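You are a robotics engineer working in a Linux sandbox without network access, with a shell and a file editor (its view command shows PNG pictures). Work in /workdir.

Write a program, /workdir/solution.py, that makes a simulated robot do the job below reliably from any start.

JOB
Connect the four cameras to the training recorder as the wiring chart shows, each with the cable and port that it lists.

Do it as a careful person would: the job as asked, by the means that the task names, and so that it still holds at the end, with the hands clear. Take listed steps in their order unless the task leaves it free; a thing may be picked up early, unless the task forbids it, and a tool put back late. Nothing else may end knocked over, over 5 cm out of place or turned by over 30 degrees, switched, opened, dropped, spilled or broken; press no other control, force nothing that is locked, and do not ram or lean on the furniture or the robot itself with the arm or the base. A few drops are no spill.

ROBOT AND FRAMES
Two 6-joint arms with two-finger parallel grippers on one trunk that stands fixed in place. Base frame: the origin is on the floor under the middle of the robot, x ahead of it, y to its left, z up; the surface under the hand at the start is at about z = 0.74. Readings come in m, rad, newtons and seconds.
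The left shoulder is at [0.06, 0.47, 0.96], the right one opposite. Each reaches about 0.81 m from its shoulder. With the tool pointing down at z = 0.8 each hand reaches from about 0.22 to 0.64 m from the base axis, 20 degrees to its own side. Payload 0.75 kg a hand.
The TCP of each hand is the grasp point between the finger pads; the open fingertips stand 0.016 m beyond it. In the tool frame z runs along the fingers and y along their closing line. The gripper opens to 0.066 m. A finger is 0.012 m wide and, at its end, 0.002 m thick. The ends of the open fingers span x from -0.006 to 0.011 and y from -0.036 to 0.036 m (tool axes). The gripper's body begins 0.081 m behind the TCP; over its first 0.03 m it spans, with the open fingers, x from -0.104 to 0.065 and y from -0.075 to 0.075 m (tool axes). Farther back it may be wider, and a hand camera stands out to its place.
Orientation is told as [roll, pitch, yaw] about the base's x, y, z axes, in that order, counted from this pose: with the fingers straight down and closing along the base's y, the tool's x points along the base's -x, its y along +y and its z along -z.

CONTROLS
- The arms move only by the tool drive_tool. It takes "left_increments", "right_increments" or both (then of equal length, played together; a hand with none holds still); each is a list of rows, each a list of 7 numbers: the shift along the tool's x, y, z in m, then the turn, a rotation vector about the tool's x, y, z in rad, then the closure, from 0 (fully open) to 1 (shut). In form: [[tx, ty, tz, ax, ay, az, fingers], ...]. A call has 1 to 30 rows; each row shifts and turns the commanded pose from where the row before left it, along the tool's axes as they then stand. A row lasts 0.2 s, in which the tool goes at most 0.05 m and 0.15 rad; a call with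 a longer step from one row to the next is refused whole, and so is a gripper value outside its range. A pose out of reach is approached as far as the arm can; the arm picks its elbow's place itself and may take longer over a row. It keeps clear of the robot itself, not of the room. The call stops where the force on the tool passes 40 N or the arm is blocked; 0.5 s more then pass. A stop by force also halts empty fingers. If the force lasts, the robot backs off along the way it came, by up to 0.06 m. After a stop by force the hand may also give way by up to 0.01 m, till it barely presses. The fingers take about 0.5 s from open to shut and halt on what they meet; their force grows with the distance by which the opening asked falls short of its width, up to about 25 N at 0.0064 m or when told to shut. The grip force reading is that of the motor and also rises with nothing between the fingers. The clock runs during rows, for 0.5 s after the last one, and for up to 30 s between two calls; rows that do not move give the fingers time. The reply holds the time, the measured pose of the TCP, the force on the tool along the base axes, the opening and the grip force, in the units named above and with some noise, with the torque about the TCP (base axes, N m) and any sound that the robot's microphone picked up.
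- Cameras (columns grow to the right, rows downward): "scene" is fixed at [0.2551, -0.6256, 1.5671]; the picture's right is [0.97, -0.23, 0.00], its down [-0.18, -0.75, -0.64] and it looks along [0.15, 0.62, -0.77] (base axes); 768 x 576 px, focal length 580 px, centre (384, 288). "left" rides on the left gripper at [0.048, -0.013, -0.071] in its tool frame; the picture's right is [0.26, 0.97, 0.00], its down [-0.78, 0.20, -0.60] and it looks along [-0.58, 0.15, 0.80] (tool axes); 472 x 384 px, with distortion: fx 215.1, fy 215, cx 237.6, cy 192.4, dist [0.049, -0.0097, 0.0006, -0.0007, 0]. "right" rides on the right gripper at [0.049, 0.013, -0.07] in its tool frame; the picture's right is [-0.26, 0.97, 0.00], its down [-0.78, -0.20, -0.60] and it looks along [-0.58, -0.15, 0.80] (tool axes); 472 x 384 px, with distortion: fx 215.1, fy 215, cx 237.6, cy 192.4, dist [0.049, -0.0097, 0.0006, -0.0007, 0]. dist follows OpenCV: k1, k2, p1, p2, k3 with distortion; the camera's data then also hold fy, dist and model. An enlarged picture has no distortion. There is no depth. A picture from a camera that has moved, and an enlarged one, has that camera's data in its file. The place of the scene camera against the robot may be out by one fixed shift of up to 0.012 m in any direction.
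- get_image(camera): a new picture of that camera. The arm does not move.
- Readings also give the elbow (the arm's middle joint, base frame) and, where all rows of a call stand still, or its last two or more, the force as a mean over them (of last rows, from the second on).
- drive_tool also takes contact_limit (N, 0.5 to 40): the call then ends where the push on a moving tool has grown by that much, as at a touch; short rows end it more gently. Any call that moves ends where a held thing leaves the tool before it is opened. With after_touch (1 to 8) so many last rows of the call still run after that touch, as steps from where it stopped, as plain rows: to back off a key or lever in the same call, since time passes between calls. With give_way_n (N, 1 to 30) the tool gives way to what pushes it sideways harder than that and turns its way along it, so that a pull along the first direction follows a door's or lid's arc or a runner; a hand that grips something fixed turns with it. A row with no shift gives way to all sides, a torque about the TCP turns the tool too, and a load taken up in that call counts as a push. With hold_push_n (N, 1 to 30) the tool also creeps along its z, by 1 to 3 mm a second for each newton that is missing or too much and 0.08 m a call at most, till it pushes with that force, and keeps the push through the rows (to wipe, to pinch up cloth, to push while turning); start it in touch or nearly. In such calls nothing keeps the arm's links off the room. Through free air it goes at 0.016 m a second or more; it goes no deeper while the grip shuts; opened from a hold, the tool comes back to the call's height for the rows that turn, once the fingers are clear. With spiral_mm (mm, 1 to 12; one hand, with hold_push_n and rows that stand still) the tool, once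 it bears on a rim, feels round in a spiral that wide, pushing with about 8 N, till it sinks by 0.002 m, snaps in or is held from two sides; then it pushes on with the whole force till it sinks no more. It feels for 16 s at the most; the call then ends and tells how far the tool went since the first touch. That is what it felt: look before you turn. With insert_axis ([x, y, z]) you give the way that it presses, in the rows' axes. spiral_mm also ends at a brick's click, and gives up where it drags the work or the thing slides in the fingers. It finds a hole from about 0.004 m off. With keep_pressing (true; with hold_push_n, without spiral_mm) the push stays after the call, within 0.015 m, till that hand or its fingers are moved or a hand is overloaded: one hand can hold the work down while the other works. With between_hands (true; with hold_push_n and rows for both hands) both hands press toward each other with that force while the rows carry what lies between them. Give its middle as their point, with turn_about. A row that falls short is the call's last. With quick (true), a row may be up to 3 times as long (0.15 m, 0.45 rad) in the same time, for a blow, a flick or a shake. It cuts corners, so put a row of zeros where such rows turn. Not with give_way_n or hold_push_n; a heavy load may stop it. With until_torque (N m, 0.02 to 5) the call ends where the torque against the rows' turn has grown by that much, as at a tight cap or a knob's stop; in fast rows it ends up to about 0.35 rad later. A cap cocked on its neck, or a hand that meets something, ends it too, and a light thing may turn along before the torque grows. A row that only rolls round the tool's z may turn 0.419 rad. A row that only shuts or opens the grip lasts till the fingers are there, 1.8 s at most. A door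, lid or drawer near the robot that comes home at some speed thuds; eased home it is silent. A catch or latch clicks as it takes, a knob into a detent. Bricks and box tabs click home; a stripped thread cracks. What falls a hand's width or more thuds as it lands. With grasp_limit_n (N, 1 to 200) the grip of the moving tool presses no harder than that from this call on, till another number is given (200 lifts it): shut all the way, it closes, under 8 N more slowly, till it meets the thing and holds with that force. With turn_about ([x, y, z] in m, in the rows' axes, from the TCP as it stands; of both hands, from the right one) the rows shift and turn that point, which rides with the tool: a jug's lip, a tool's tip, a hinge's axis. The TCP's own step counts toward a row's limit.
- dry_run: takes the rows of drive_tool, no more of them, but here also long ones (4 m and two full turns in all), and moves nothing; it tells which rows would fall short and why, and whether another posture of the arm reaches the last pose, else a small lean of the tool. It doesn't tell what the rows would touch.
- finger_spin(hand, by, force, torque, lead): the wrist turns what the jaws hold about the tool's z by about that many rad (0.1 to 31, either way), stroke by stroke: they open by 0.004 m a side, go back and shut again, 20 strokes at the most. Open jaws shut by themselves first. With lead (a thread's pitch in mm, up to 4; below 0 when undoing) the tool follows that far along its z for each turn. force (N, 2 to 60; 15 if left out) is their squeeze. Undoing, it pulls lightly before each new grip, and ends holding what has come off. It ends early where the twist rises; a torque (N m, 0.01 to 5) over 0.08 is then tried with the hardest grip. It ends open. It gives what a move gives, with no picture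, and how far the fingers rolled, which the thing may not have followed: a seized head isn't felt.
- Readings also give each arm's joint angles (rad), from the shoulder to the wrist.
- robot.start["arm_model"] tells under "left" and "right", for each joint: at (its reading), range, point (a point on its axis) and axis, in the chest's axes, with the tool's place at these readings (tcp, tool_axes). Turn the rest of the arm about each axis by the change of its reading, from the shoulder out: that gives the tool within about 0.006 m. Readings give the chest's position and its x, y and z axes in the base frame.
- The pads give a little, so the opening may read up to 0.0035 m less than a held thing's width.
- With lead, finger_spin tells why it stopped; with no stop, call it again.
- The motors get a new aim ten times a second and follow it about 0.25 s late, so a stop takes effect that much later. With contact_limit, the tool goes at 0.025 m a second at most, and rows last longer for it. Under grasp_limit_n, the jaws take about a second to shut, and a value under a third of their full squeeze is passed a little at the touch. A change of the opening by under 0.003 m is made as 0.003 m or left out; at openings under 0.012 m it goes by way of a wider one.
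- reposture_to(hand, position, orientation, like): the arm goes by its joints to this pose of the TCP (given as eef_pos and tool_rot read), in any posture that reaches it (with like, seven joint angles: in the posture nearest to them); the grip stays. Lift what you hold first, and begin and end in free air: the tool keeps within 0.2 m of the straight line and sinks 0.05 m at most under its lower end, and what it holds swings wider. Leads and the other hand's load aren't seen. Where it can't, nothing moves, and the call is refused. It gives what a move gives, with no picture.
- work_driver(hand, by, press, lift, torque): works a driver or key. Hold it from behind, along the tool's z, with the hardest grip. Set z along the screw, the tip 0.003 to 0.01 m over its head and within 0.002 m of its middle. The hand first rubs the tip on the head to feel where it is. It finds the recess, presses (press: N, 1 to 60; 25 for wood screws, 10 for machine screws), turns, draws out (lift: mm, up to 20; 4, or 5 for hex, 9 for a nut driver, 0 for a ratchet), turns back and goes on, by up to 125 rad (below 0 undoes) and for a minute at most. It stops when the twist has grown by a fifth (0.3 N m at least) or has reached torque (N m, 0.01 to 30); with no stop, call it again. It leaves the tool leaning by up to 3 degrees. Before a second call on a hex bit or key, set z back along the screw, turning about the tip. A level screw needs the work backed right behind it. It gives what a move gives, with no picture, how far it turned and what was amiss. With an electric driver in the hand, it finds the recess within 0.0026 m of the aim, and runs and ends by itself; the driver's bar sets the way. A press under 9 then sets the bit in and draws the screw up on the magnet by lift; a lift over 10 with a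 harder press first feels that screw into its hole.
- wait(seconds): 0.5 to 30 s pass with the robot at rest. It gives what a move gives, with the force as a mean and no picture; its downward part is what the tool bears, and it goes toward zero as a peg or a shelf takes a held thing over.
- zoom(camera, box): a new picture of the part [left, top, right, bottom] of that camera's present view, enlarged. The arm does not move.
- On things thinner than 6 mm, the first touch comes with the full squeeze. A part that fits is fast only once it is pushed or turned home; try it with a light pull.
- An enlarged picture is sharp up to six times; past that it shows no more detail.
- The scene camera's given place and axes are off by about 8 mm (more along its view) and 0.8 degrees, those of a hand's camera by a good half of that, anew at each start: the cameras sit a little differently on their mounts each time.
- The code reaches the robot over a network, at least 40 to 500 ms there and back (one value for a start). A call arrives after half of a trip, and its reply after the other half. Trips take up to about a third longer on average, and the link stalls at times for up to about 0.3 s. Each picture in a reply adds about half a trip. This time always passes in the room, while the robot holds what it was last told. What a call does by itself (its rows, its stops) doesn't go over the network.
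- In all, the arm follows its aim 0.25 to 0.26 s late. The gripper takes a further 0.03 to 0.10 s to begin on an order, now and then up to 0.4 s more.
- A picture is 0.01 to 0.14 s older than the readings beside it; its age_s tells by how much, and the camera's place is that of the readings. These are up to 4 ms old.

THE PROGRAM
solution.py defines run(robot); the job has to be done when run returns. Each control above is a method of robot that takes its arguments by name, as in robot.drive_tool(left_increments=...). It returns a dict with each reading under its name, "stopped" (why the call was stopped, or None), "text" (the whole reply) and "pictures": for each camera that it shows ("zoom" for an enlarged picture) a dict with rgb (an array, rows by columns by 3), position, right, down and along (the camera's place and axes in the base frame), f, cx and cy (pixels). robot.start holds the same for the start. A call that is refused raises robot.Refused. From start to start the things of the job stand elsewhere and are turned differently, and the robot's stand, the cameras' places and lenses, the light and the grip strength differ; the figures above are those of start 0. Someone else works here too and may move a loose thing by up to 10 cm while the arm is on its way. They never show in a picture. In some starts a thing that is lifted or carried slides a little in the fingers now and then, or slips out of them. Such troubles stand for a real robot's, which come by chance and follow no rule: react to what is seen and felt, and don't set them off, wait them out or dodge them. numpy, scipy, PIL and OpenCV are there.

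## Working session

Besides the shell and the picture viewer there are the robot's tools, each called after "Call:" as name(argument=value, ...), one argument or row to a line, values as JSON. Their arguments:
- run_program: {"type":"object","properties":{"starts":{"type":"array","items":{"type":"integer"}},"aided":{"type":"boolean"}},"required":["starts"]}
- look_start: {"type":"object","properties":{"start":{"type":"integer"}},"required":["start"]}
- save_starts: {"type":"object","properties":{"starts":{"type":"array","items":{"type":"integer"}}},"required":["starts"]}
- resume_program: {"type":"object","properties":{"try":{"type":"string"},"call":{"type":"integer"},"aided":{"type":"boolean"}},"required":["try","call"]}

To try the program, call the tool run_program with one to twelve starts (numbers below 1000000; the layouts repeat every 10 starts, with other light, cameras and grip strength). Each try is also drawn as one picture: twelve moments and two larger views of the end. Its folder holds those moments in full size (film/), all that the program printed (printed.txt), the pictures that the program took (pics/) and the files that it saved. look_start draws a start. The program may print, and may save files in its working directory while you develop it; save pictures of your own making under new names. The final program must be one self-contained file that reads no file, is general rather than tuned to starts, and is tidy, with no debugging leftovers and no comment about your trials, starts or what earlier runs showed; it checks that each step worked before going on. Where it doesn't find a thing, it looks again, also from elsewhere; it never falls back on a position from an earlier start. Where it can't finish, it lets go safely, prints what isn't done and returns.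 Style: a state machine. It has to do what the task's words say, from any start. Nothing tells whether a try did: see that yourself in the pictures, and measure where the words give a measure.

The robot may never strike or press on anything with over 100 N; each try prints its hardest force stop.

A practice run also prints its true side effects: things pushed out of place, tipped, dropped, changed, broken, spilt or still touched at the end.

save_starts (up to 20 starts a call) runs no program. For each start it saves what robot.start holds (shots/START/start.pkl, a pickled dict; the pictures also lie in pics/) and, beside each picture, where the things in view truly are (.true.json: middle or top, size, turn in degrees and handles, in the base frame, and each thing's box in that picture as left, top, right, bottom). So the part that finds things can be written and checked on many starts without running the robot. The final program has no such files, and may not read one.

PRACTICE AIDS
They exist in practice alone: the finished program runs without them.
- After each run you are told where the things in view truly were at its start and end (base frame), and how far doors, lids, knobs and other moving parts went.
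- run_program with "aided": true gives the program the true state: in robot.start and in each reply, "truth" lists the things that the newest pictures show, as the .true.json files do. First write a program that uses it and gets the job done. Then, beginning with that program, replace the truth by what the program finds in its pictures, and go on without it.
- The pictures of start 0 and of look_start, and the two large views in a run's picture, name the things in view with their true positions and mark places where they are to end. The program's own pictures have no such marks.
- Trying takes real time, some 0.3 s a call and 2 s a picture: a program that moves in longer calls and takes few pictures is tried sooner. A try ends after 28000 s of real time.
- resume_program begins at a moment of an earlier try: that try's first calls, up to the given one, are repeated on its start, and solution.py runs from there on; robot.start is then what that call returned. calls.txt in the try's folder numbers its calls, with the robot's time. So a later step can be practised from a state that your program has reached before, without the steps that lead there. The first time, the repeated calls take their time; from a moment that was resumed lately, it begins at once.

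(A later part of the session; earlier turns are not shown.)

```bash
cd /workdir; sed -n 1,420p src/60_job.py
```

```text
# ---------------------------------------------------------------- the job

CABLE_COUNT = 4
MOST_PICKS, MOST_TUCKS = 110, 8
MOST_GAP = 3 * MM
CARRY_Z = TABLE_Z + 0.085
LIGHT_PINCH = 3
LOOKOUTS = ((0.49, 0.3), (0.49, 0.04), (0.49, -0.3), (0.49, -0.1), (0.52, 0.2), (0.53, 0.37),
            (0.52, -0.2), (0.53, -0.37), (0.55, 0.01))
WAGGING = (0.02, 0.045, 0, -0.045, -0.02, 0.02, 0.045, 0, -0.045, 0)


class Job:
    """The state machine: each state is a method that returns the next one, or None at the end."""

    def __init__(self, robot):
        readings = dict(robot.start)
        self.hands = [Hand(robot, side, readings) for side in ('left', 'right')]
        self.hand = self.hands[0]
        self.cables, self.sockets, self.sights, self.views, self.hooks = [], [], [], [], []
        self.lookouts = list(LOOKOUTS)
        self.pick = self.seen = self.held = self.target = None
        self.picks_left, self.tucks_left, self.tries_left = MOST_PICKS, MOST_TUCKS, 0
        self.face_depth, self.leaning = 0.0, None

    def run(self):
        state = self.calibrate
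        while state:
            checkpoint(self, state)  #D
            state = state()

    # ------------------------------------------------------------ helpers

    def park(self, hand):
        return hand.go(tool_pose([0.27, 0.4 * hand.sign, 1.08]))

    def use(self, hand):
        if hand is not self.hand:
            self.park(self.hand)
        self.hand = hand
        return hand

    def plan(self, sightings):
        return [pick for sighting in sightings for pick in plan_picks(sighting, self.hands, self.views)]

    def begin(self, picks):
        """The state that begins the best of the picks."""
        self.pick, self.tries_left = min(picks, key=lambda pick: pick.cost), 3
        return self.tug if self.pick.tail else self.approach

    @property
    def devices(self):
        return [box for socket in self.sockets if socket.pose for box in socket.boxes]

    @property
    def bench_middle(self):
        """The middle of the free bench before the devices."""
        return np.array([np.mean([socket.pose.t[0] for socket in self.sockets if socket.pose]) - 0.17, 0, TABLE_Z])

    def note_sockets(self, view, seen, shift, angle):
        """Add what a picture shows of the sockets, to within so much (m, rad), to what is known."""
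        for socket, pose in seen.items():
            socket.pose = socket.pose or pose
            self.sights.append(Sight(self.hand, view, socket, pose, shift, angle))
        if seen:
            reconcile(self.hands, self.sights)
        self.note_obstacles()

    def note_obstacles(self):
        for hand in self.hands:
            hand.obstacles = [STAND] + self.devices

    @property
    def tip(self):
        """The held plug's tip in the socket's frame: depth, aside and up, in mm."""
        return (self.target.inverse @ self.hand.pose @ self.held)(NOSE_TIP) / MM

    @property
    def depth(self):
        """How far the tip is past the face as that was felt, in mm."""
        return self.tip[0] - self.face_depth

    @property
    def snapped(self):
        """Whether the plug has been heard to go home."""
        return 'snap' in self.hand.heard or 'click' in self.hand.heard

    def aimed(self, depth, aside, up):
        """The tool's pose that puts the tip there."""
        return at_socket(self.target, self.held, depth * MM, aside * MM, up * MM)

    def push(self, poses, inward, upward=0.0):
        """Follow the poses with the tip pushing (N); False if the arm was stopped."""
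        return self.hand.follow(poses, self.target.R @ [inward, 0, upward], self.held(NOSE_TIP), 0) is not None

    def shove(self, way, limit, done):
        """Wag the plug inward (way 1) or outward (-1) until done(), with more force, up to limit(), where it stalls."""
        force = 5
        for _ in range(20):
            if done() or force > limit():
                break
            depth, aside, up = self.tip
            self.push([self.aimed(depth + way * 0.45 * (k + 1), aside, up) @ Pose(R=turn(Z * wag * 0.6))
                       for k, wag in enumerate(WAGGING[:5] + (0,))], way * force)
            dbg('shove', way * force, np.round(self.tip, 1), np.round(self.target.step_to(self.hand.pose @ self.held)[3:] / DEG, 1), self.hand.readings[self.hand.side + '_ft_force'])  #D
            force += 1 if way * (self.tip[0] - depth) > 1.6 else 4
        self.hand.relax()
        return done()

    def well_held(self):
        """Whether the fingers hold the boot squarely by its sides, so that it can be plugged in."""
        offset = self.pick.grip.held.step_to(self.held)
        return (abs(self.hand.width - BOOT_WIDTH + MM) < 1.3 * MM and abs(offset[3]) < 5 * DEG and offset[2] > -4 * MM
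                and self.pick.grip.tilt == self.pick.final.tilt and insertion_cost(self.hand, self.pick.socket, self.held) < np.inf)

    def fit_held(self, view, least_share, wide=False):
        """Measure how the plug sits between the fingers; True if it shows there."""
        model = plug_model(self.pick.cable, view.near_finger)
        starts = [np.zeros(6)]
        if wide:
            starts += [np.r_[x * MM, 0, z * MM, 0, pitch, 0] for x, z, pitch in lattice([-5, 0, 5], [0, -4], [-0.25, 0, 0.25, 0.5])]
            starts += [np.r_[0, 0, 0, roll, 0, 0] for roll in (-0.75, -0.4, 0.4, 0.75, 1.57)]
            starts += [self.held.step_to(self.pick.grip.tool.inverse)]
        fit = max((fit_edges(view, model, view.tool @ self.held.nudged(start), [3 * MM] * 3 + [0.08, 0.15, 0.08],
                             (14, 10, 7, 5, 3, 2, 2)) for start in starts), key=lambda fit: fit.count)
        dbg('held', fit.count, round(fit.share, 2), fmt(self.pick.grip.held.inverse @ view.tool.inverse @ fit.pose), 'w', self.hand.width)  #D
        shot(view, 'held', fit.pose)  #D
        if fit.share < 0.7 and not wide:
            return self.fit_held(view, least_share, True)
        if fit.share < least_share or fit.count < 40:
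            return False
        self.held = view.tool.inverse @ fit.pose
        return True

    def measure_loose(self, rough, zoom, shift, span):
        """Measure the picked cable's plug near a rough pose, and note its roll. Gives the picture, the pose that
        the plug would have if it lay flat at its height, and its pitch; None if it does not show."""
        cable = self.pick.cable
        view = self.hand.look(rough(BOOT_MIDDLE), zoom)
        fit = fit_plug(view, cable, rough, shift, span, self.seen)
        dbg('lying' if zoom < 3 else 'high', fit.count, round(fit.share, 2), fmt(fit.pose))  #D
        shot(view, 'lying' if zoom < 3 else 'high', fit.pose)  #D
        if fit.share < 0.4:
            return None
        self.seen, cable.roll = fit.pose, roll_of(fit.pose)
        flat = level(fit.pose(BOOT_MIDDLE) - Z * rise_for(cable.roll), fit.pose.heading) @ Pose(-BOOT_MIDDLE)
        return view, flat, np.clip(-fit.pose.R[2, 0], -0.3, 0.3)

    def fit_lying(self, shift, span):
        """Measure the plug just below the fingers anew; the picture, or None if it does not show."""
        pick, measured = self.pick, self.measure_loose(self.pick.plug, 2.8, shift, span)
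        if measured is None:
            return None
        view, flat, pitch = measured
        pick.sighting.pose = flat
        pick.plug = flat @ pitched(pitch) if can_take(self.hand, flat @ pitched(pitch), pick.grip, 0) else flat
        return view

    def look_down(self, hand, point):
        """A picture of the bench around a point, from high above it; None if the hand does not get there."""
        lean = np.arctan2(max(0.08 - point[1] * hand.sign, -0.02), 0.4)
        self.use(hand).open_to(FULL_OPENING, 0)
        if not hand.go(hand.vantage(point - Y * hand.sign * 0.05, 0.42, 10 * DEG, 0, lean + 7 * DEG)):
            return None
        return hand.look(point + X * 0.03, 2.0)

    def pinch_cable(self, cable, spot, grip):
        """Come down on a stretch of cable in steps, finding it anew, and pinch it.
        Gives its pose and the tool's, or None if the fingers do not hold it."""
        hand = self.hand
        spot, over, down = (spot @ Pose(BOOT_MIDDLE), *(Pose(-BOOT_MIDDLE) @ grip.placed(opening) for opening in (0.02, 4 * MM)))
        for height, reach in ((0.05, 0.015), (0.018, 0.007)):
            hand.open_to(0.02 if height < 0.03 else FULL_OPENING, 0)
            if not hand.go((spot @ over).shifted(Z * height)):
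                return None
            view = hand.look(spot.t, 2.4)
            spot = find_cable(view, cable, spot, reach)
            shot(view, 'tug', *[spot @ Pose(-BOOT_MIDDLE)] if spot else [])  #D
            if spot is None:
                return None
        tool = spot @ over
        hand.place(tool.shifted(Z * 0.011), 1.5 * MM, 2)
        hand.place(tool.shifted(-Z * 2 * MM), 2 * MM, 2)
        if hand.width > 0.024 or hand.pose.distance(tool)[0] > 8 * MM:
            dbg('tug blocked', hand.width, np.round(hand.pose.step_to(tool) * 1e3, 1))  #D
            return None
        if grip.roll:
            tool = spot @ down
            hand.follow([tool.shifted(-Z * 2 * MM)], -Z * 3, rest=0)
        hand.pinch()
        dbg('tug width', hand.width, hand.readings[hand.side + '_grip_force'], np.round(hand.pose.step_to(tool) * 1e3, 1))  #D
        return (spot, tool) if 1.5 * MM < hand.width < 9 * MM else None

    def open_gently(self):
        """Open the fingers in small steps, so that they push no other cable aside, and raise them."""
        width = self.hand.width
        if self.hand.closure > 1 - 0.022 / FULL_OPENING:
            self.hand.open_to(max(0.018, width + 4 * MM))
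            self.hand.open_to(max(0.024, width + 8 * MM))
        self.hand.glide(self.hand.pose.shifted(Z * 0.02))

    def leave(self):
        """Let go and take the fingers out from among the cables."""
        self.open_gently()
        self.hand.glide(backed(self.hand.pose, 0.03), 0.02)

    def set_down(self, places, takers):
        """Bring the plug down at the best of the places, if possible rolled back toward lying flat, and where it suits
        one of the takers, each a hand with a grip. Gives the place, and whether it got there."""
        hand = self.hand
        roll = 0 if self.pick.tail else self.pick.grip.held.step_to(self.held)[3]
        best = np.clip(roll, -35 * DEG, 35 * DEG) * (abs(roll) < 60 * DEG)
        ways = sorted(((cost + 3 * abs(mended - best) + 9 * (not wanted), place, mended, wanted) for cost, place in places
                       for mended in {best, 0} for wanted in (takers, [])), key=lambda way: way[0])
        place, mended = next(((place, mended) for _, place, mended, wanted in ways
                              if can_leave(hand, self.held @ rolled(mended - roll), place, wanted)), (self.pick.plug, 0))
        say('lay down', 'back' if place is self.pick.plug else '', fmt(place), 'mend', round(mended / DEG))  #D
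        tool = (place @ (self.held @ rolled(mended - roll)).inverse).shifted(Z * (MM + 8 * MM * abs(mended)))
        return place, hand.go(tool.shifted(Z * 0.02), CARRY_Z - 0.02) and hand.glide(tool, 6 * MM)

    # ------------------------------------------------------------ getting to know the place

    def calibrate(self):
        self.park(self.hands[1])
        for hand in self.hands:
            self.use(hand).open_to(FULL_OPENING)
            for x, y, z in ((0.33, 0.12, 0.93), (0.3, 0.25, 0.88), (0.33, 0.04, 0.88), (0.3, 0.4, 0.9)):
                if hand.go(tool_pose([x, y * hand.sign, z], 0, -12 * DEG)) and hand.calibrate():
                    break
            dbg('calibrated', hand.side, fmt(hand.offset), hand.white)  #D
        return self.read_chart

    def read_chart(self):
        """Both hands look at the chart; its level bars also tell how each is twisted."""
        rows = []
        for hand in self.hands[::-1]:
            self.use(hand)
            for y, z in ((0, 0.995), (0, 0.95), (0, 1.05), (0.1, 1.0), (-0.1, 1.0), (0, 0.9), (0, 1.12)):
                if not hand.go(hand.vantage(np.array([0.7, y, z]), 0.48, 88 * DEG)):
                    continue
                seen, slants = chart_rows(hand.look(np.array([0.7, y, z - 0.04]), 1.5))
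                rows += [row for row in seen if all(abs(wrap(row[1] - known[1])) > 10 * DEG for known in rows)]
                dbg('chart', hand.side, np.array([row[1] for row in seen]) / DEG, np.array(slants) / DEG)  #D
                if len(slants) > 1:
                    tool, J = hand.chain.forward(hand.joints)
                    hand.bias[5] -= np.median(slants) * (J[3:, 5] @ tool.R[:, 2])
                    if len(rows) >= CABLE_COUNT:
                        break
        self.cables = [Cable(row, [other[1] for other in rows]) for row in rows]
        self.sockets = [socket for cable in self.cables for socket in cable.sockets]
        return self.find_devices if len(rows) > 1 else self.finish

    def find_devices(self):
        """Look along the bench until every socket has shown."""
        while self.lookouts and not all(socket.pose for socket in self.sockets):
            point = np.array([*self.lookouts.pop(0), SOCKET_Z + 0.01])
            hand = self.use(self.hands[int(point[1] < 0)])
            if not hand.go(hand.vantage(point, 0.34, 57 * DEG)):
                continue
            for aside in (Y * 0.08, -Y * 0.08):
                view = hand.look(point + aside, 2.4)
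                faces = [Pose(point + aside + X * depth) for depth in (-0.05, 0, 0.05)]
                seen = identify_sockets(view, self.sockets, faces, (0.16, 0.05))
                dbg('far', point[1], [socket.name for socket in seen])  #D
                self.note_sockets(view, seen, 12 * MM, 4 * DEG)
        return self.measure_sockets

    def measure_sockets(self):
        """Each hand looks closely, from two sides, at the cameras' sockets and the recorder's ports on its side."""
        wanted = [socket for socket in self.sockets if socket.pose and not socket.measured]
        for hand in self.hands[::-1]:
            looked = set()
            for socket in sorted(wanted, key=lambda s: -s.pose.t[1] * hand.sign):
                for wish in (20, -20) if socket.pose.t[1] * hand.sign > -0.1 else ():
                    for pose in islice(hand.close_vantages(socket.pose.t, wish * hand.sign), 0, 9, 3):
                        if (socket, wish) in looked or not self.use(hand).go(pose):
                            continue
                        view = hand.look(socket.pose(Z * (-0.008 if socket.framed else 0.012)), 2.3)
                        seen = identify_sockets(view, self.sockets, [socket.pose], (0.06, 0.035))
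                        dbg('near', hand.side, [(s.name, fmt(p)) for s, p in seen.items()])  #D
                        self.note_sockets(view, seen, 0.7 * MM, 0.6 * DEG)
                        for other in seen:
                            other.measured = True
                            looked.add((other, wish))
        dbg('sockets', [(s.name, fmt(s.pose)) for s in self.sockets if s.pose])  #D
        for socket in self.sockets:
            socket.pose = socket.pose if socket.measured else None
        self.sights = [sight for sight in self.sights if sight.socket.measured]
        if self.lookouts and not all(socket.measured for socket in self.sockets):
            return self.find_devices
        return self.sort_out if any(socket.measured for socket in self.sockets) else self.finish

    def sort_out(self):
        """See how the cables lie, and set their turns. The near ones come first, as the others might sweep them over
        the bench's front edge; but one that lies under another waits for it, or its plug would be carried round that."""
        self.note_obstacles()
        views = list(filter(None, (self.look_down(hand, self.bench_middle + Y * 0.34 * hand.sign) for hand in self.hands[::-1])))
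        for k, view in enumerate(views): shot(view, f'sort{k}')  #D
        over, lanes = crossings(views, self.cables), {cable: lane_of(views, cable, self.bench_middle) for cable in self.cables}
        middle = np.median(list(lanes.values()))
        for (upper, lower), point in over.items():
            other = over.get((lower, upper))
            if other is not None and abs(point[1]) < abs(other[1]):
                self.hooks.append(Hook(upper, lower, (point + other) / 2))
            elif lanes[upper] > lanes[lower]:
                lanes[upper], lanes[lower] = middle, middle + MM
        for place, cable in enumerate(sorted(self.cables, key=lanes.get)):
            cable.turn = place
        say('order', [cable.name for cable in sorted(self.cables, key=lanes.get)], [[c.name for c in h.cables] for h in self.hooks])  #D
        return self.survey

    def unhook(self):
        """Move the plugs of two cables that are hooked into each other, one at a time, until they are apart."""
        hook, self.views, sightings = self.hooks[0], [], []
        hook.moves_left -= 1
        for y in (0.11 * self.hand.sign, -0.11 * self.hand.sign):
            view = self.look_down(self.hand, self.bench_middle + Y * y)
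            if view:
                self.views.append(view)
                sightings += [plug for cable in hook.cables for plug in loose_plugs(self.views, cable, self.devices)]
                dbg('survey', self.hand.side, y, [(s.cable.name, round(s.doubt, 1), *np.round(s.pose.t[:2], 3), round(s.pose.heading / DEG)) for s in sightings])  #D
        ends = hook.ends(sightings)
        move = ends and hook.moves_left > 0 and hook.next_move(*ends, self.bench_middle[0] + 0.11)
        if move:
            move[0].cable.goal = move[1]
            dbg('goal', move[0].cable.name, fmt(move[1]))  #D
        picks = self.plan(move[:1]) if move else []
        if picks:
            return self.begin(picks)
        for cable in self.hooks.pop(0).cables:
            cable.goal, cable.laid, cable.tried = None, [], []
            cable.open_sockets[0].begun = False
        return self.survey

    # ------------------------------------------------------------ fetching a plug

    def survey(self):
        """Look over the bench and choose the next plug. The cameras come first, so that no loose end is dragged
        under the recorder's leads."""
        cables = [cable for cable in self.cables if cable.open_sockets]
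        if self.hand.readings['time_s'] > globals().get('TIME_CAP', 1400): return self.finish  #D
        if not cables or self.picks_left <= 0:
            return self.check_stand
        if self.hooks:
            return self.unhook
        self.picks_left -= 1
        self.note_obstacles()
        due = [cable.open_sockets[0] for cable in cables]
        due = [socket for socket in due if socket.begun] or [socket for socket in due if not socket.framed] or due
        self.views, picks, own = [], [], self.hand.sign
        for x, y in ((0, 0.11), (0, -0.11), (-0.1, 0), (0.08, 0), (0, 0.34), (-0.1, 0.25), (0, 0.55),
                     (0, -0.34), (-0.1, -0.25), (0, -0.55)):
            point = self.bench_middle + [x, y * own, 0]
            view = self.look_down(self.hands[int(point[1] < 0)] if abs(y) > 0.2 else self.hand, point)
            if view is None:
                continue
            self.views.append(view)
            sightings = [plug for cable in cables for plug in loose_plugs(self.views, cable, self.devices)]
            dbg('survey', self.hand.side, x, y * own, [(s.cable.name, round(s.doubt, 1), *np.round(s.pose.t[:2], 3), round(s.pose.heading / DEG)) for s in sightings])  #D
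            shot(self.views[-1], 'survey', *[s.pose for s in sightings])  #D
            picks += self.plan(sightings)
            if len(self.views) > 1 and any(pick.socket in due and pick.doubt < 4 for pick in picks):
                break
        else:
            picks += self.plan([end for socket in due for end in hidden_ends(self.views, socket.cable)])
            dbg('hidden', sorted({(p.cable.name, *np.round(p.origin[:2], 2)) for p in picks}))  #D
        if not picks:
            self.picks_left -= 10
            return self.inspect
        return self.begin(picks)

    def approach(self):
        """Hover over the plug, and find it in the closer view; a curl of cable can look like one from afar."""
        pick, hand = self.pick, self.use(self.pick.hand)
        say('pick', pick.socket.name, hand.side, pick.grip.name, f'direct{pick.final.tilt}' if pick.final else f'relay{pick.tail}', np.round(pick.plug.t[:2], 3), round(pick.plug.heading / DEG), round(pick.cost, 1))  #D
        hand.open_to(FULL_OPENING, 0)
        if not hand.go(pick.hover):
            return self.let_go
        view = hand.look(pick.plug(BOOT_MIDDLE), 1.7)
        self.views.append(view)
        sightings = sorted(loose_plugs(self.views, pick.cable, self.devices, pick.plug),
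                           key=lambda sighting: np.linalg.norm(sighting.pose.t - pick.plug.t))[:1]
        shot(view, 'hover', *[s.pose for s in sightings])  #D
        dbg('hover', [round(s.doubt, 1) for s in sightings])  #D
        measured = sightings and self.measure_loose(sightings[0].pose, 4, 5 * MM, 4)
        if not measured:
            pick.cable.mirages.append(pick.origin)
            return self.let_go
        pick.sighting = sightings[0]
        pick.sighting.pose = measured[1]
        return self.choose

    def choose(self):
        """Choose the hand and the grip by what has just been seen of the plug."""
        pick, hand, picks = self.pick, self.hand, self.plan([self.pick.sighting])
        if not picks:
            pick.tail = None
            return self.let_go
        self.pick = min(picks, key=lambda other: other.cost + (7.5 - 2 * self.tries_left) * (other.hand is not hand))
        self.pick.regrips_left, self.tries_left = pick.regrips_left, self.tries_left - 1
        shift, angle = pick.hover.distance(self.pick.hover)
        if self.pick.tail:
            return self.tug
        if self.pick.hand is not hand or ((angle > 0.7 or shift > 0.08) and self.tries_left > 0):
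            return self.approach if self.tries_left >= 0 else self.let_go
        return self.grasp

    def tug(self):
        """Pinch the cable behind a plug that cannot be taken itself, and draw the plug out along it.
        The pinch is so light that a cable that is fast somewhere slides through it."""
        pick, hand = self.pick, self.use(self.pick.hand)
        say('tug', pick.socket.name, hand.side, pick.tail, pick.grip.name, np.round(pick.plug.t[:2], 3), fmt(pick.spot), round(pick.cost, 1))  #D
        pinched = self.pinch_cable(pick.cable, pick.spot, pick.grip)
        if pinched is None:
            return self.let_go
        spot, tool = pinched
        pick.socket.begun = True
        self.held = tool.inverse @ spot @ Pose(X * pick.tail * 0.01 - CONE_END)
```

```bash
cd /workdir; sed -n 420,734p src/60_job.py
```

```text
        self.held = tool.inverse @ spot @ Pose(X * pick.tail * 0.01 - CONE_END)
        hand.glide(tool.shifted(Z * 6 * MM))
        pick.cable.roll = np.clip(pick.cable.roll, -60 * DEG, 60 * DEG)
        hand.pinch(LIGHT_PINCH)
        way = [tool.shifted(Z * 0.008 - spot.R[:, 0] * back) for back in np.arange(0, 0.081, 0.01)]
        hand.move(list(takewhile(hand.can, way)) or way[:1])
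        pick.plug = level((hand.pose @ self.held).t, spot.heading)
        return self.lay_down

    def grasp(self):
        """Come down on the plug in steps, measuring it anew, and pinch it."""
        pick, hand, grip = self.pick, self.hand, self.pick.grip
        dbg('grasp', pick.socket.name, grip.name, fmt(pick.plug))  #D
        if not hand.go(backed(pick.plug @ grip.tool, 0.045)):
            return self.let_go
        planned, view = grip.cost_at(pick.cable.roll), self.fit_lying(0.015, 12)
        if view is None:
            return self.let_go
        if self.tries_left >= 0 and grip.cost_at(pick.cable.roll) > planned + 3:
            hand.glide(backed(hand.pose, 0.04))
            return self.choose
        covered, opening, back = grip.fitted(view, other_things(view, pick.cable, pick.plug), pick.plug)
        tool = grip.placed(opening, back, pick.cable.roll)
        dbg('opening', opening, back, covered)  #D
        hand.open_to(opening, 0)
        if not hand.glide((pick.plug @ tool).shifted(Z * 0.014)) or self.fit_lying(5 * MM, 4) is None:
            return self.let_go
        hand.place((pick.plug @ tool).shifted(Z * 0.011), 1.5 * MM, 2)
        hand.place(pick.plug @ tool, 1.5 * MM, 2)
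        dbg('down', np.round(hand.pose.step_to(pick.plug @ tool) * 1e3, 1))  #D
        if hand.pose.distance(pick.plug @ tool)[0] > 4 * MM:
            hand.glide((pick.plug @ tool).shifted(Z * 7 * MM))
            hand.open_to(grip.span + 3 * MM)
            hand.glide(pick.plug @ tool, 3 * MM)
            hand.relax()
            dbg('down again', np.round(hand.pose.step_to(pick.plug @ tool) * 1e3, 1))  #D
        if grip.roll:
            hand.follow([pick.plug @ grip.placed(BOOT_WIDTH - 3 * MM, back, pick.cable.roll)], -Z * 3, rest=0)
        hand.pinch()
        self.held = grip.held @ Pose(X * back) @ rolled(np.round((pick.cable.roll - grip.roll) / (90 * DEG)) * 90 * DEG)
        return self.lift

    def lift(self):
        """Raise the plug, out from under the stand first, and see how it is held."""
        hand = self.hand
        dbg('width', hand.width)  #D
        if hand.width < 7 * MM:
            return self.let_go
        self.pick.socket.begun = True
        out = X * max(0, STAND_X + 0.03 - (hand.pose @ self.held)(NOSE_TIP)[0])
        hand.move([hand.pose.shifted(out * share + Z * up) for share, up in ((0.5, 0.006), (1, 0.012), (1, 0.025))])
        seen = self.fit_held(hand.look((hand.pose @ self.held)(-X * 8 * MM), 4), 0.45)
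        self.tries_left = 4
        if not self.pick.final:
            return self.lay_down
        return self.carry if seen and self.well_held() else self.regrip

    def regrip(self):
        """Set the plug down and take it anew. One that a twisted cable would roll over stays lightly pinched
        and pressed on the bench while the fingers slide over it."""
        pick, hand = self.pick, self.hand
        pick.regrips_left -= 1
        if pick.regrips_left < 0 or hand.width < BOOT_HEIGHT or (hand.width > BOOT_WIDTH + MM and pick.cable.twisted):
            return self.lay_down
        say('regrip')  #D
        place, reached = self.set_down(nearby_places(pick, self.views, pick.plug), [(hand, pick.final)])
        if not reached:
            return self.let_go
        pick.plug, pick.grip = level(np.r_[(hand.pose @ self.held).t[:2], LYING_Z], place.heading), pick.final
        if not pick.cable.twisted:
            self.open_gently()
            hand.open_to(FULL_OPENING, 0)
            return self.grasp
        hand.pinch(LIGHT_PINCH)
        hand.follow(hand.pose.line_to((pick.plug @ pick.grip.tool).shifted(-Z * MM), 2 * MM, 0.06), -Z * 6, rest=2)
        dbg('slid', np.round(hand.pose.step_to(pick.plug @ pick.grip.tool) / np.repeat([MM, DEG], 3), 1), hand.width)  #D
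        hand.relax()
        hand.pinch()
        self.held = pick.grip.held
        return self.lift

    def lay_down(self):
        """Put the plug where it is wanted, or where it is easier to take for this hand or the other."""
        pick, cable = self.pick, self.pick.cable
        if cable.goal:
            place, _ = self.set_down(nearby_places(pick, self.views, cable.goal), [])
        else:
            place, _ = self.set_down(resting_places(pick, self.views), next_takers(pick, self.hands))
        cable.laid.append(place.t)
        cable.roll = 0.0 if pick.tail else cable.roll
        return self.let_go

    def give_up(self):
        """This hand does not get the plug in as it holds it now."""
        say('give up')  #D
        self.pick.socket.setbacks[self.hand.side] += 1
        return self.lay_down

    def let_go(self):
        """Leave the plug; a way that has left it where it was will not be the first choice again."""
        say('let go')  #D
        self.pick.cable.tried.append((self.pick.origin, self.pick.tail))
        self.leave()
        return self.survey

    # ------------------------------------------------------------ plugging in

    def carry(self):
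        hand = self.hand
        self.target = self.pick.socket.pose
        if hand.go(at_socket(self.target, self.held, -0.04, 0, 0.01), CARRY_Z):
            return self.align
        return self.give_up

    def align(self):
        """Close in on the socket, low and a little to its side so that the camera sees both it and the plug."""
        hand, socket = self.hand, self.pick.socket
        self.tries_left -= 1
        for gap, aside in ((26, 6), (11, 4)):
            if not hand.glide(self.aimed(-gap, -aside * hand.sign, -3)):
                return self.give_up
            view = hand.look(((hand.pose @ self.held).t + self.target.t) / 2, 3.4)
            if hand.width < 7 * MM:
                return self.let_go
            if gap > 20 and not self.fit_held(view, 0.55):
                return self.give_up
            if gap > 20 and not self.well_held():
                return self.regrip
            plug = view.tool @ self.held
            hidden = view.fingers | grow(view.mask(plug(NOSE), plug(BOOT)) | view.coloured & (view.saturation > 0.3), 3)
            places = match_sockets(view, self.target, socket.framed, hidden, [(gap / 2 + 2) * MM] * 2)
            fit = fit_edges(view, socket_model(socket.framed, hidden), places[0][1],
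                            [8 * MM] * 3 + [0.015] * 3, (6, 4, 3, 2)) if places else Fit(self.target)
            dbg('socket', places and round(places[0][0], 2), fit.count, round(fit.share, 2), fmt(fit.pose), 'tip', np.round((fit.pose.inverse @ plug)(NOSE_TIP) * 1e3, 1))  #D
            shot(view, 'align', plug, socket=fit.pose)  #D
            if fit.share > 0.6:
                self.note_sockets(view, {socket: fit.pose}, 0.4 * MM, 10 * DEG)
                self.target = Pose(self.sights[-1].pose.t, socket.pose.R)
            elif gap > 20:
                return self.align if self.tries_left > 0 else self.give_up
        return self.enter

    def enter(self):
        """Touch the face just above the socket, and wag the tip down over it until it slips in."""
        hand = self.hand
        hand.heard, self.face_depth = '', 0.0
        hand.move([self.aimed(-8, 0, 6.5), self.aimed(-5.5, 0, 5.5), self.aimed(-3, 0, 4.5)])
        trace = [self.tip]  #D
        if hand.follow([self.aimed(-0.5, 0, 4), self.aimed(1.2, 0, 3.5)], rest=0) is None:
            return self.withdraw
        trace += [self.tip]  #D
        self.push([self.aimed(1.2, 0, 3.5)], 2.5)
        trace += [self.tip]  #D
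        self.face_depth = np.clip(self.tip[0], -1.5, 2.8)
        for goal in (-0.3, -0.3, -1.3, 1.2):
            depth, aside, up = self.tip
            if depth > self.face_depth + (1.8 if up < 2.5 else 4):
                break
            self.push([self.aimed(self.face_depth + 1.2 * share, aside * (1 - share), up + (goal - up) * share)
                       @ Pose(R=turn(Z * wag)) for share, wag in zip(np.linspace(0.1, 1, 10), WAGGING)],
                      2.5, np.clip(goal - up, -0.5, 0.5))
            trace += [self.tip]  #D
        dbg('enter', *np.round(trace, 1))  #D
        return self.seat

    def seat(self):
        """Push straight on until the latch is heard or the plug is all the way in; hard only where it is well in."""
        def limit():
            return np.clip(3 * self.depth, 8, 30) if self.depth < full + 0.5 else 16 * (self.depth < full + 9)

        full = SEATED_DEPTH / MM
        if self.shove(1, limit, lambda: self.snapped):
            self.shove(1, lambda: 13, lambda: self.depth > full - 0.8)
        elif self.depth < full - 0.8 or np.abs(self.tip[1:]).max() > 2.5:
            return self.withdraw
        depth, aside, up = self.tip
        self.push([self.aimed(depth + step, aside, up) for step in (1, 2)], 8)
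        dbg('pressed', np.round(self.tip, 1))  #D
        self.hand.relax()
        return self.release

    def withdraw(self):
        """Draw the plug back for another try. One that sticks in the socket is let go and looked at."""
        hand = self.hand
        say('not home', np.round(self.tip, 1))  #D
        shot(hand.look(self.target.t, 4), 'stuck', hand.pose @ self.held, socket=self.target)  #D
        if not self.shove(-1, lambda: 30, lambda: self.depth < 2):
            self.tries_left -= 1
            return self.seat if self.tries_left > 0 else self.release
        hand.follow(hand.pose.line_to(self.aimed(-12, *self.tip[1:]), 4 * MM, 0.1), rest=3)
        if hand.width < BOOT_HEIGHT - MM:
            return self.release
        return self.align if self.tries_left > 0 else self.give_up

    def release(self):
        hand = self.hand
        say('home', self.pick.socket.name, np.round(self.tip, 1), 'face', round(self.face_depth, 1))  #D
        hand.open_to(0.024)
        hand.follow(hand.pose.line_to(backed(hand.pose, 0.03), 0.01, 0.1) + [backed(hand.pose, 0.05), backed(hand.pose, 0.07)])
        hand.open_to(FULL_OPENING)
        return self.verify

    def verify(self):
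        """See how the plug stands in its socket."""
        socket = self.pick.socket
        plug = standing_plug(self.hand.look(socket.pose(BOOT_MIDDLE), 2.8), socket)
        if not plug: say('not seen')  #D
        socket.filled, socket.proud = self.snapped or bool(plug), bool(plug) and socket.gap_to(plug) > MOST_GAP
        if socket.filled:
            socket.cable.laid, socket.cable.roll = [], 0.0
        return self.press_home if socket.proud and self.picks_left > 0 else self.survey

    def press_home(self):
        """Pinch a plug that stands proud of its socket, to push it in."""
        socket = next(socket for socket in self.sockets if socket.proud)
        say('proud', socket.name)  #D
        self.picks_left, self.tries_left, socket.filled = self.picks_left - 5, 3, False
        self.note_obstacles()
        ways, socket.filled, socket.proud = inserters(socket, self.hands), True, False
        if not ways:
            return self.survey
        hand, grip = min(ways, key=ways.get)
        self.use(hand).open_to(FULL_OPENING, 0)
        plug = hand.go(backed(socket.pose @ grip.tool, 0.05)) and standing_plug(hand.look(socket.pose(BOOT_MIDDLE), 2.8), socket)
        if not plug or socket.gap_to(plug) < MOST_GAP:
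            return self.survey
        plug, socket.filled = Pose(plug.t, socket.pose.R), False
        self.pick = Pick(Sighting(socket.cable, plug, [], 0), socket, hand, grip, plug, 0, 0, grip)
        self.target, self.held, self.face_depth, hand.heard = plug @ Pose(X * socket.gap_to(plug)), grip.held, 0.0, ''
        hand.open_to(0.026)
        for distance in (0.015, 0):
            hand.place(backed(plug @ grip.tool, distance), 1.5 * MM, 2)
        hand.pinch()
        return self.seat

    # ------------------------------------------------------------ ending

    def check_stand(self):
        """Look back along the foot of the stand for a loop of cable that leans on it."""
        self.note_obstacles()
        for hand in sorted(self.hands, key=lambda hand: hand is not self.hand):
            point = STAND_FOOT + Y * 0.16 * hand.sign
            poses = (hand.vantage(point, distance, slope * DEG, heading * DEG)
                     for heading, distance, slope in product((180, 160, -160, 140, -140), (0.24, 0.2), (68, 60)))
            self.use(hand).open_to(FULL_OPENING, 0)
            if not any(hand.go(pose) for pose in islice((pose for pose in poses if hand.can(pose, 0.012)), 4)):
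                continue
            view = hand.look(point, 1.1)
            shot(view, 'back')  #D
            for cable in self.cables:
                apex = leaning_point(view, cable)
                if apex is not None:
                    self.leaning = cable, apex
                    return self.tuck if self.tucks_left > 0 else self.inspect
        self.leaning = None
        return self.inspect

    def tuck(self):
        """Draw a leaning loop off the stand by one of its legs, and let it back, low, into the gap underneath."""
        (cable, apex), self.tucks_left = self.leaning, self.tucks_left - 1
        hand = self.hands[int(apex[1] < 0)]
        view = self.look_down(hand, np.array([STAND_X + 0.08, apex[1], TABLE_Z]))
        ways = leg_pinches(view, cable, hand, apex) if view else []
        if not ways:
            return self.check_stand
        _, spot, grip = min(ways, key=lambda way: way[0])
        say('tuck', cable.name, fmt(spot), grip.name)  #D
        shot(view, 'tuck', spot)  #D
        cable.tried.append((spot.t, None))
        pinched = self.pinch_cable(cable, spot, grip)
        if pinched:
            spot, tool = pinched
            away = spot.R[:, 0] * np.sign(spot.R[0, 0])
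            dipped = Pose(spot.t + Z * 2 * MM, turn(np.cross(away, Z) * 10 * DEG)) @ tool.shifted(-spot.t)
            hand.relax()
            for backs in ((0.01, 0.02, 0.03, 0.04), np.arange(0.035, -0.001, -0.005)):
                hand.move(list(takewhile(lambda pose: hand.can(pose, 0), (dipped.shifted(away * back) for back in backs))) or [hand.pose])
        self.leave()
        return self.check_stand

    def inspect(self):
        """See that every plug still stands in its socket, all the way in."""
        plugs, begun = {}, [socket for socket in self.sockets if socket.begun]
        for socket in sorted(begun, key=lambda s: -s.pose.t[1] * self.hand.sign):
            hand = self.hands[int(socket.pose.t[1] < 0)]
            for pose in islice(hand.close_vantages(socket.pose.t), 0, 12, 3):
                if not plugs.get(socket) and self.use(hand).go(pose):
                    hand.open_to(FULL_OPENING)
                    view = hand.look(socket.pose(BOOT_MIDDLE), 2.0)
                    shot(view, 'inspect', socket.pose)  #D
                    plugs = {other: plugs.get(other) or standing_plug(view, other) for other in begun}
        for socket in begun:
            socket.filled = bool(plugs.get(socket))
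            socket.proud = socket.filled and socket.gap_to(plugs[socket]) > MOST_GAP
            if not socket.filled: say('unplugged', socket.name)  #D
        if self.picks_left <= 0:
            return self.finish
        if any(socket.proud for socket in begun):
            return self.press_home
        return self.survey if any(cable.open_sockets for cable in self.cables) else self.finish

    def finish(self):
        for hand in self.hands:
            self.park(hand)
        if len(self.cables) < CABLE_COUNT:
            print(f'Not done: only {len(self.cables)} rows of the chart could be read.')
        for socket in self.sockets:
            if socket.proud or not socket.filled:
                print(f'Not done: {socket.name} is not connected.')
        if self.leaning:
            print(f'Not done: the {self.leaning[0].name} cable may still lean on the stand.')


def run(robot):
    Job(robot).run()
```

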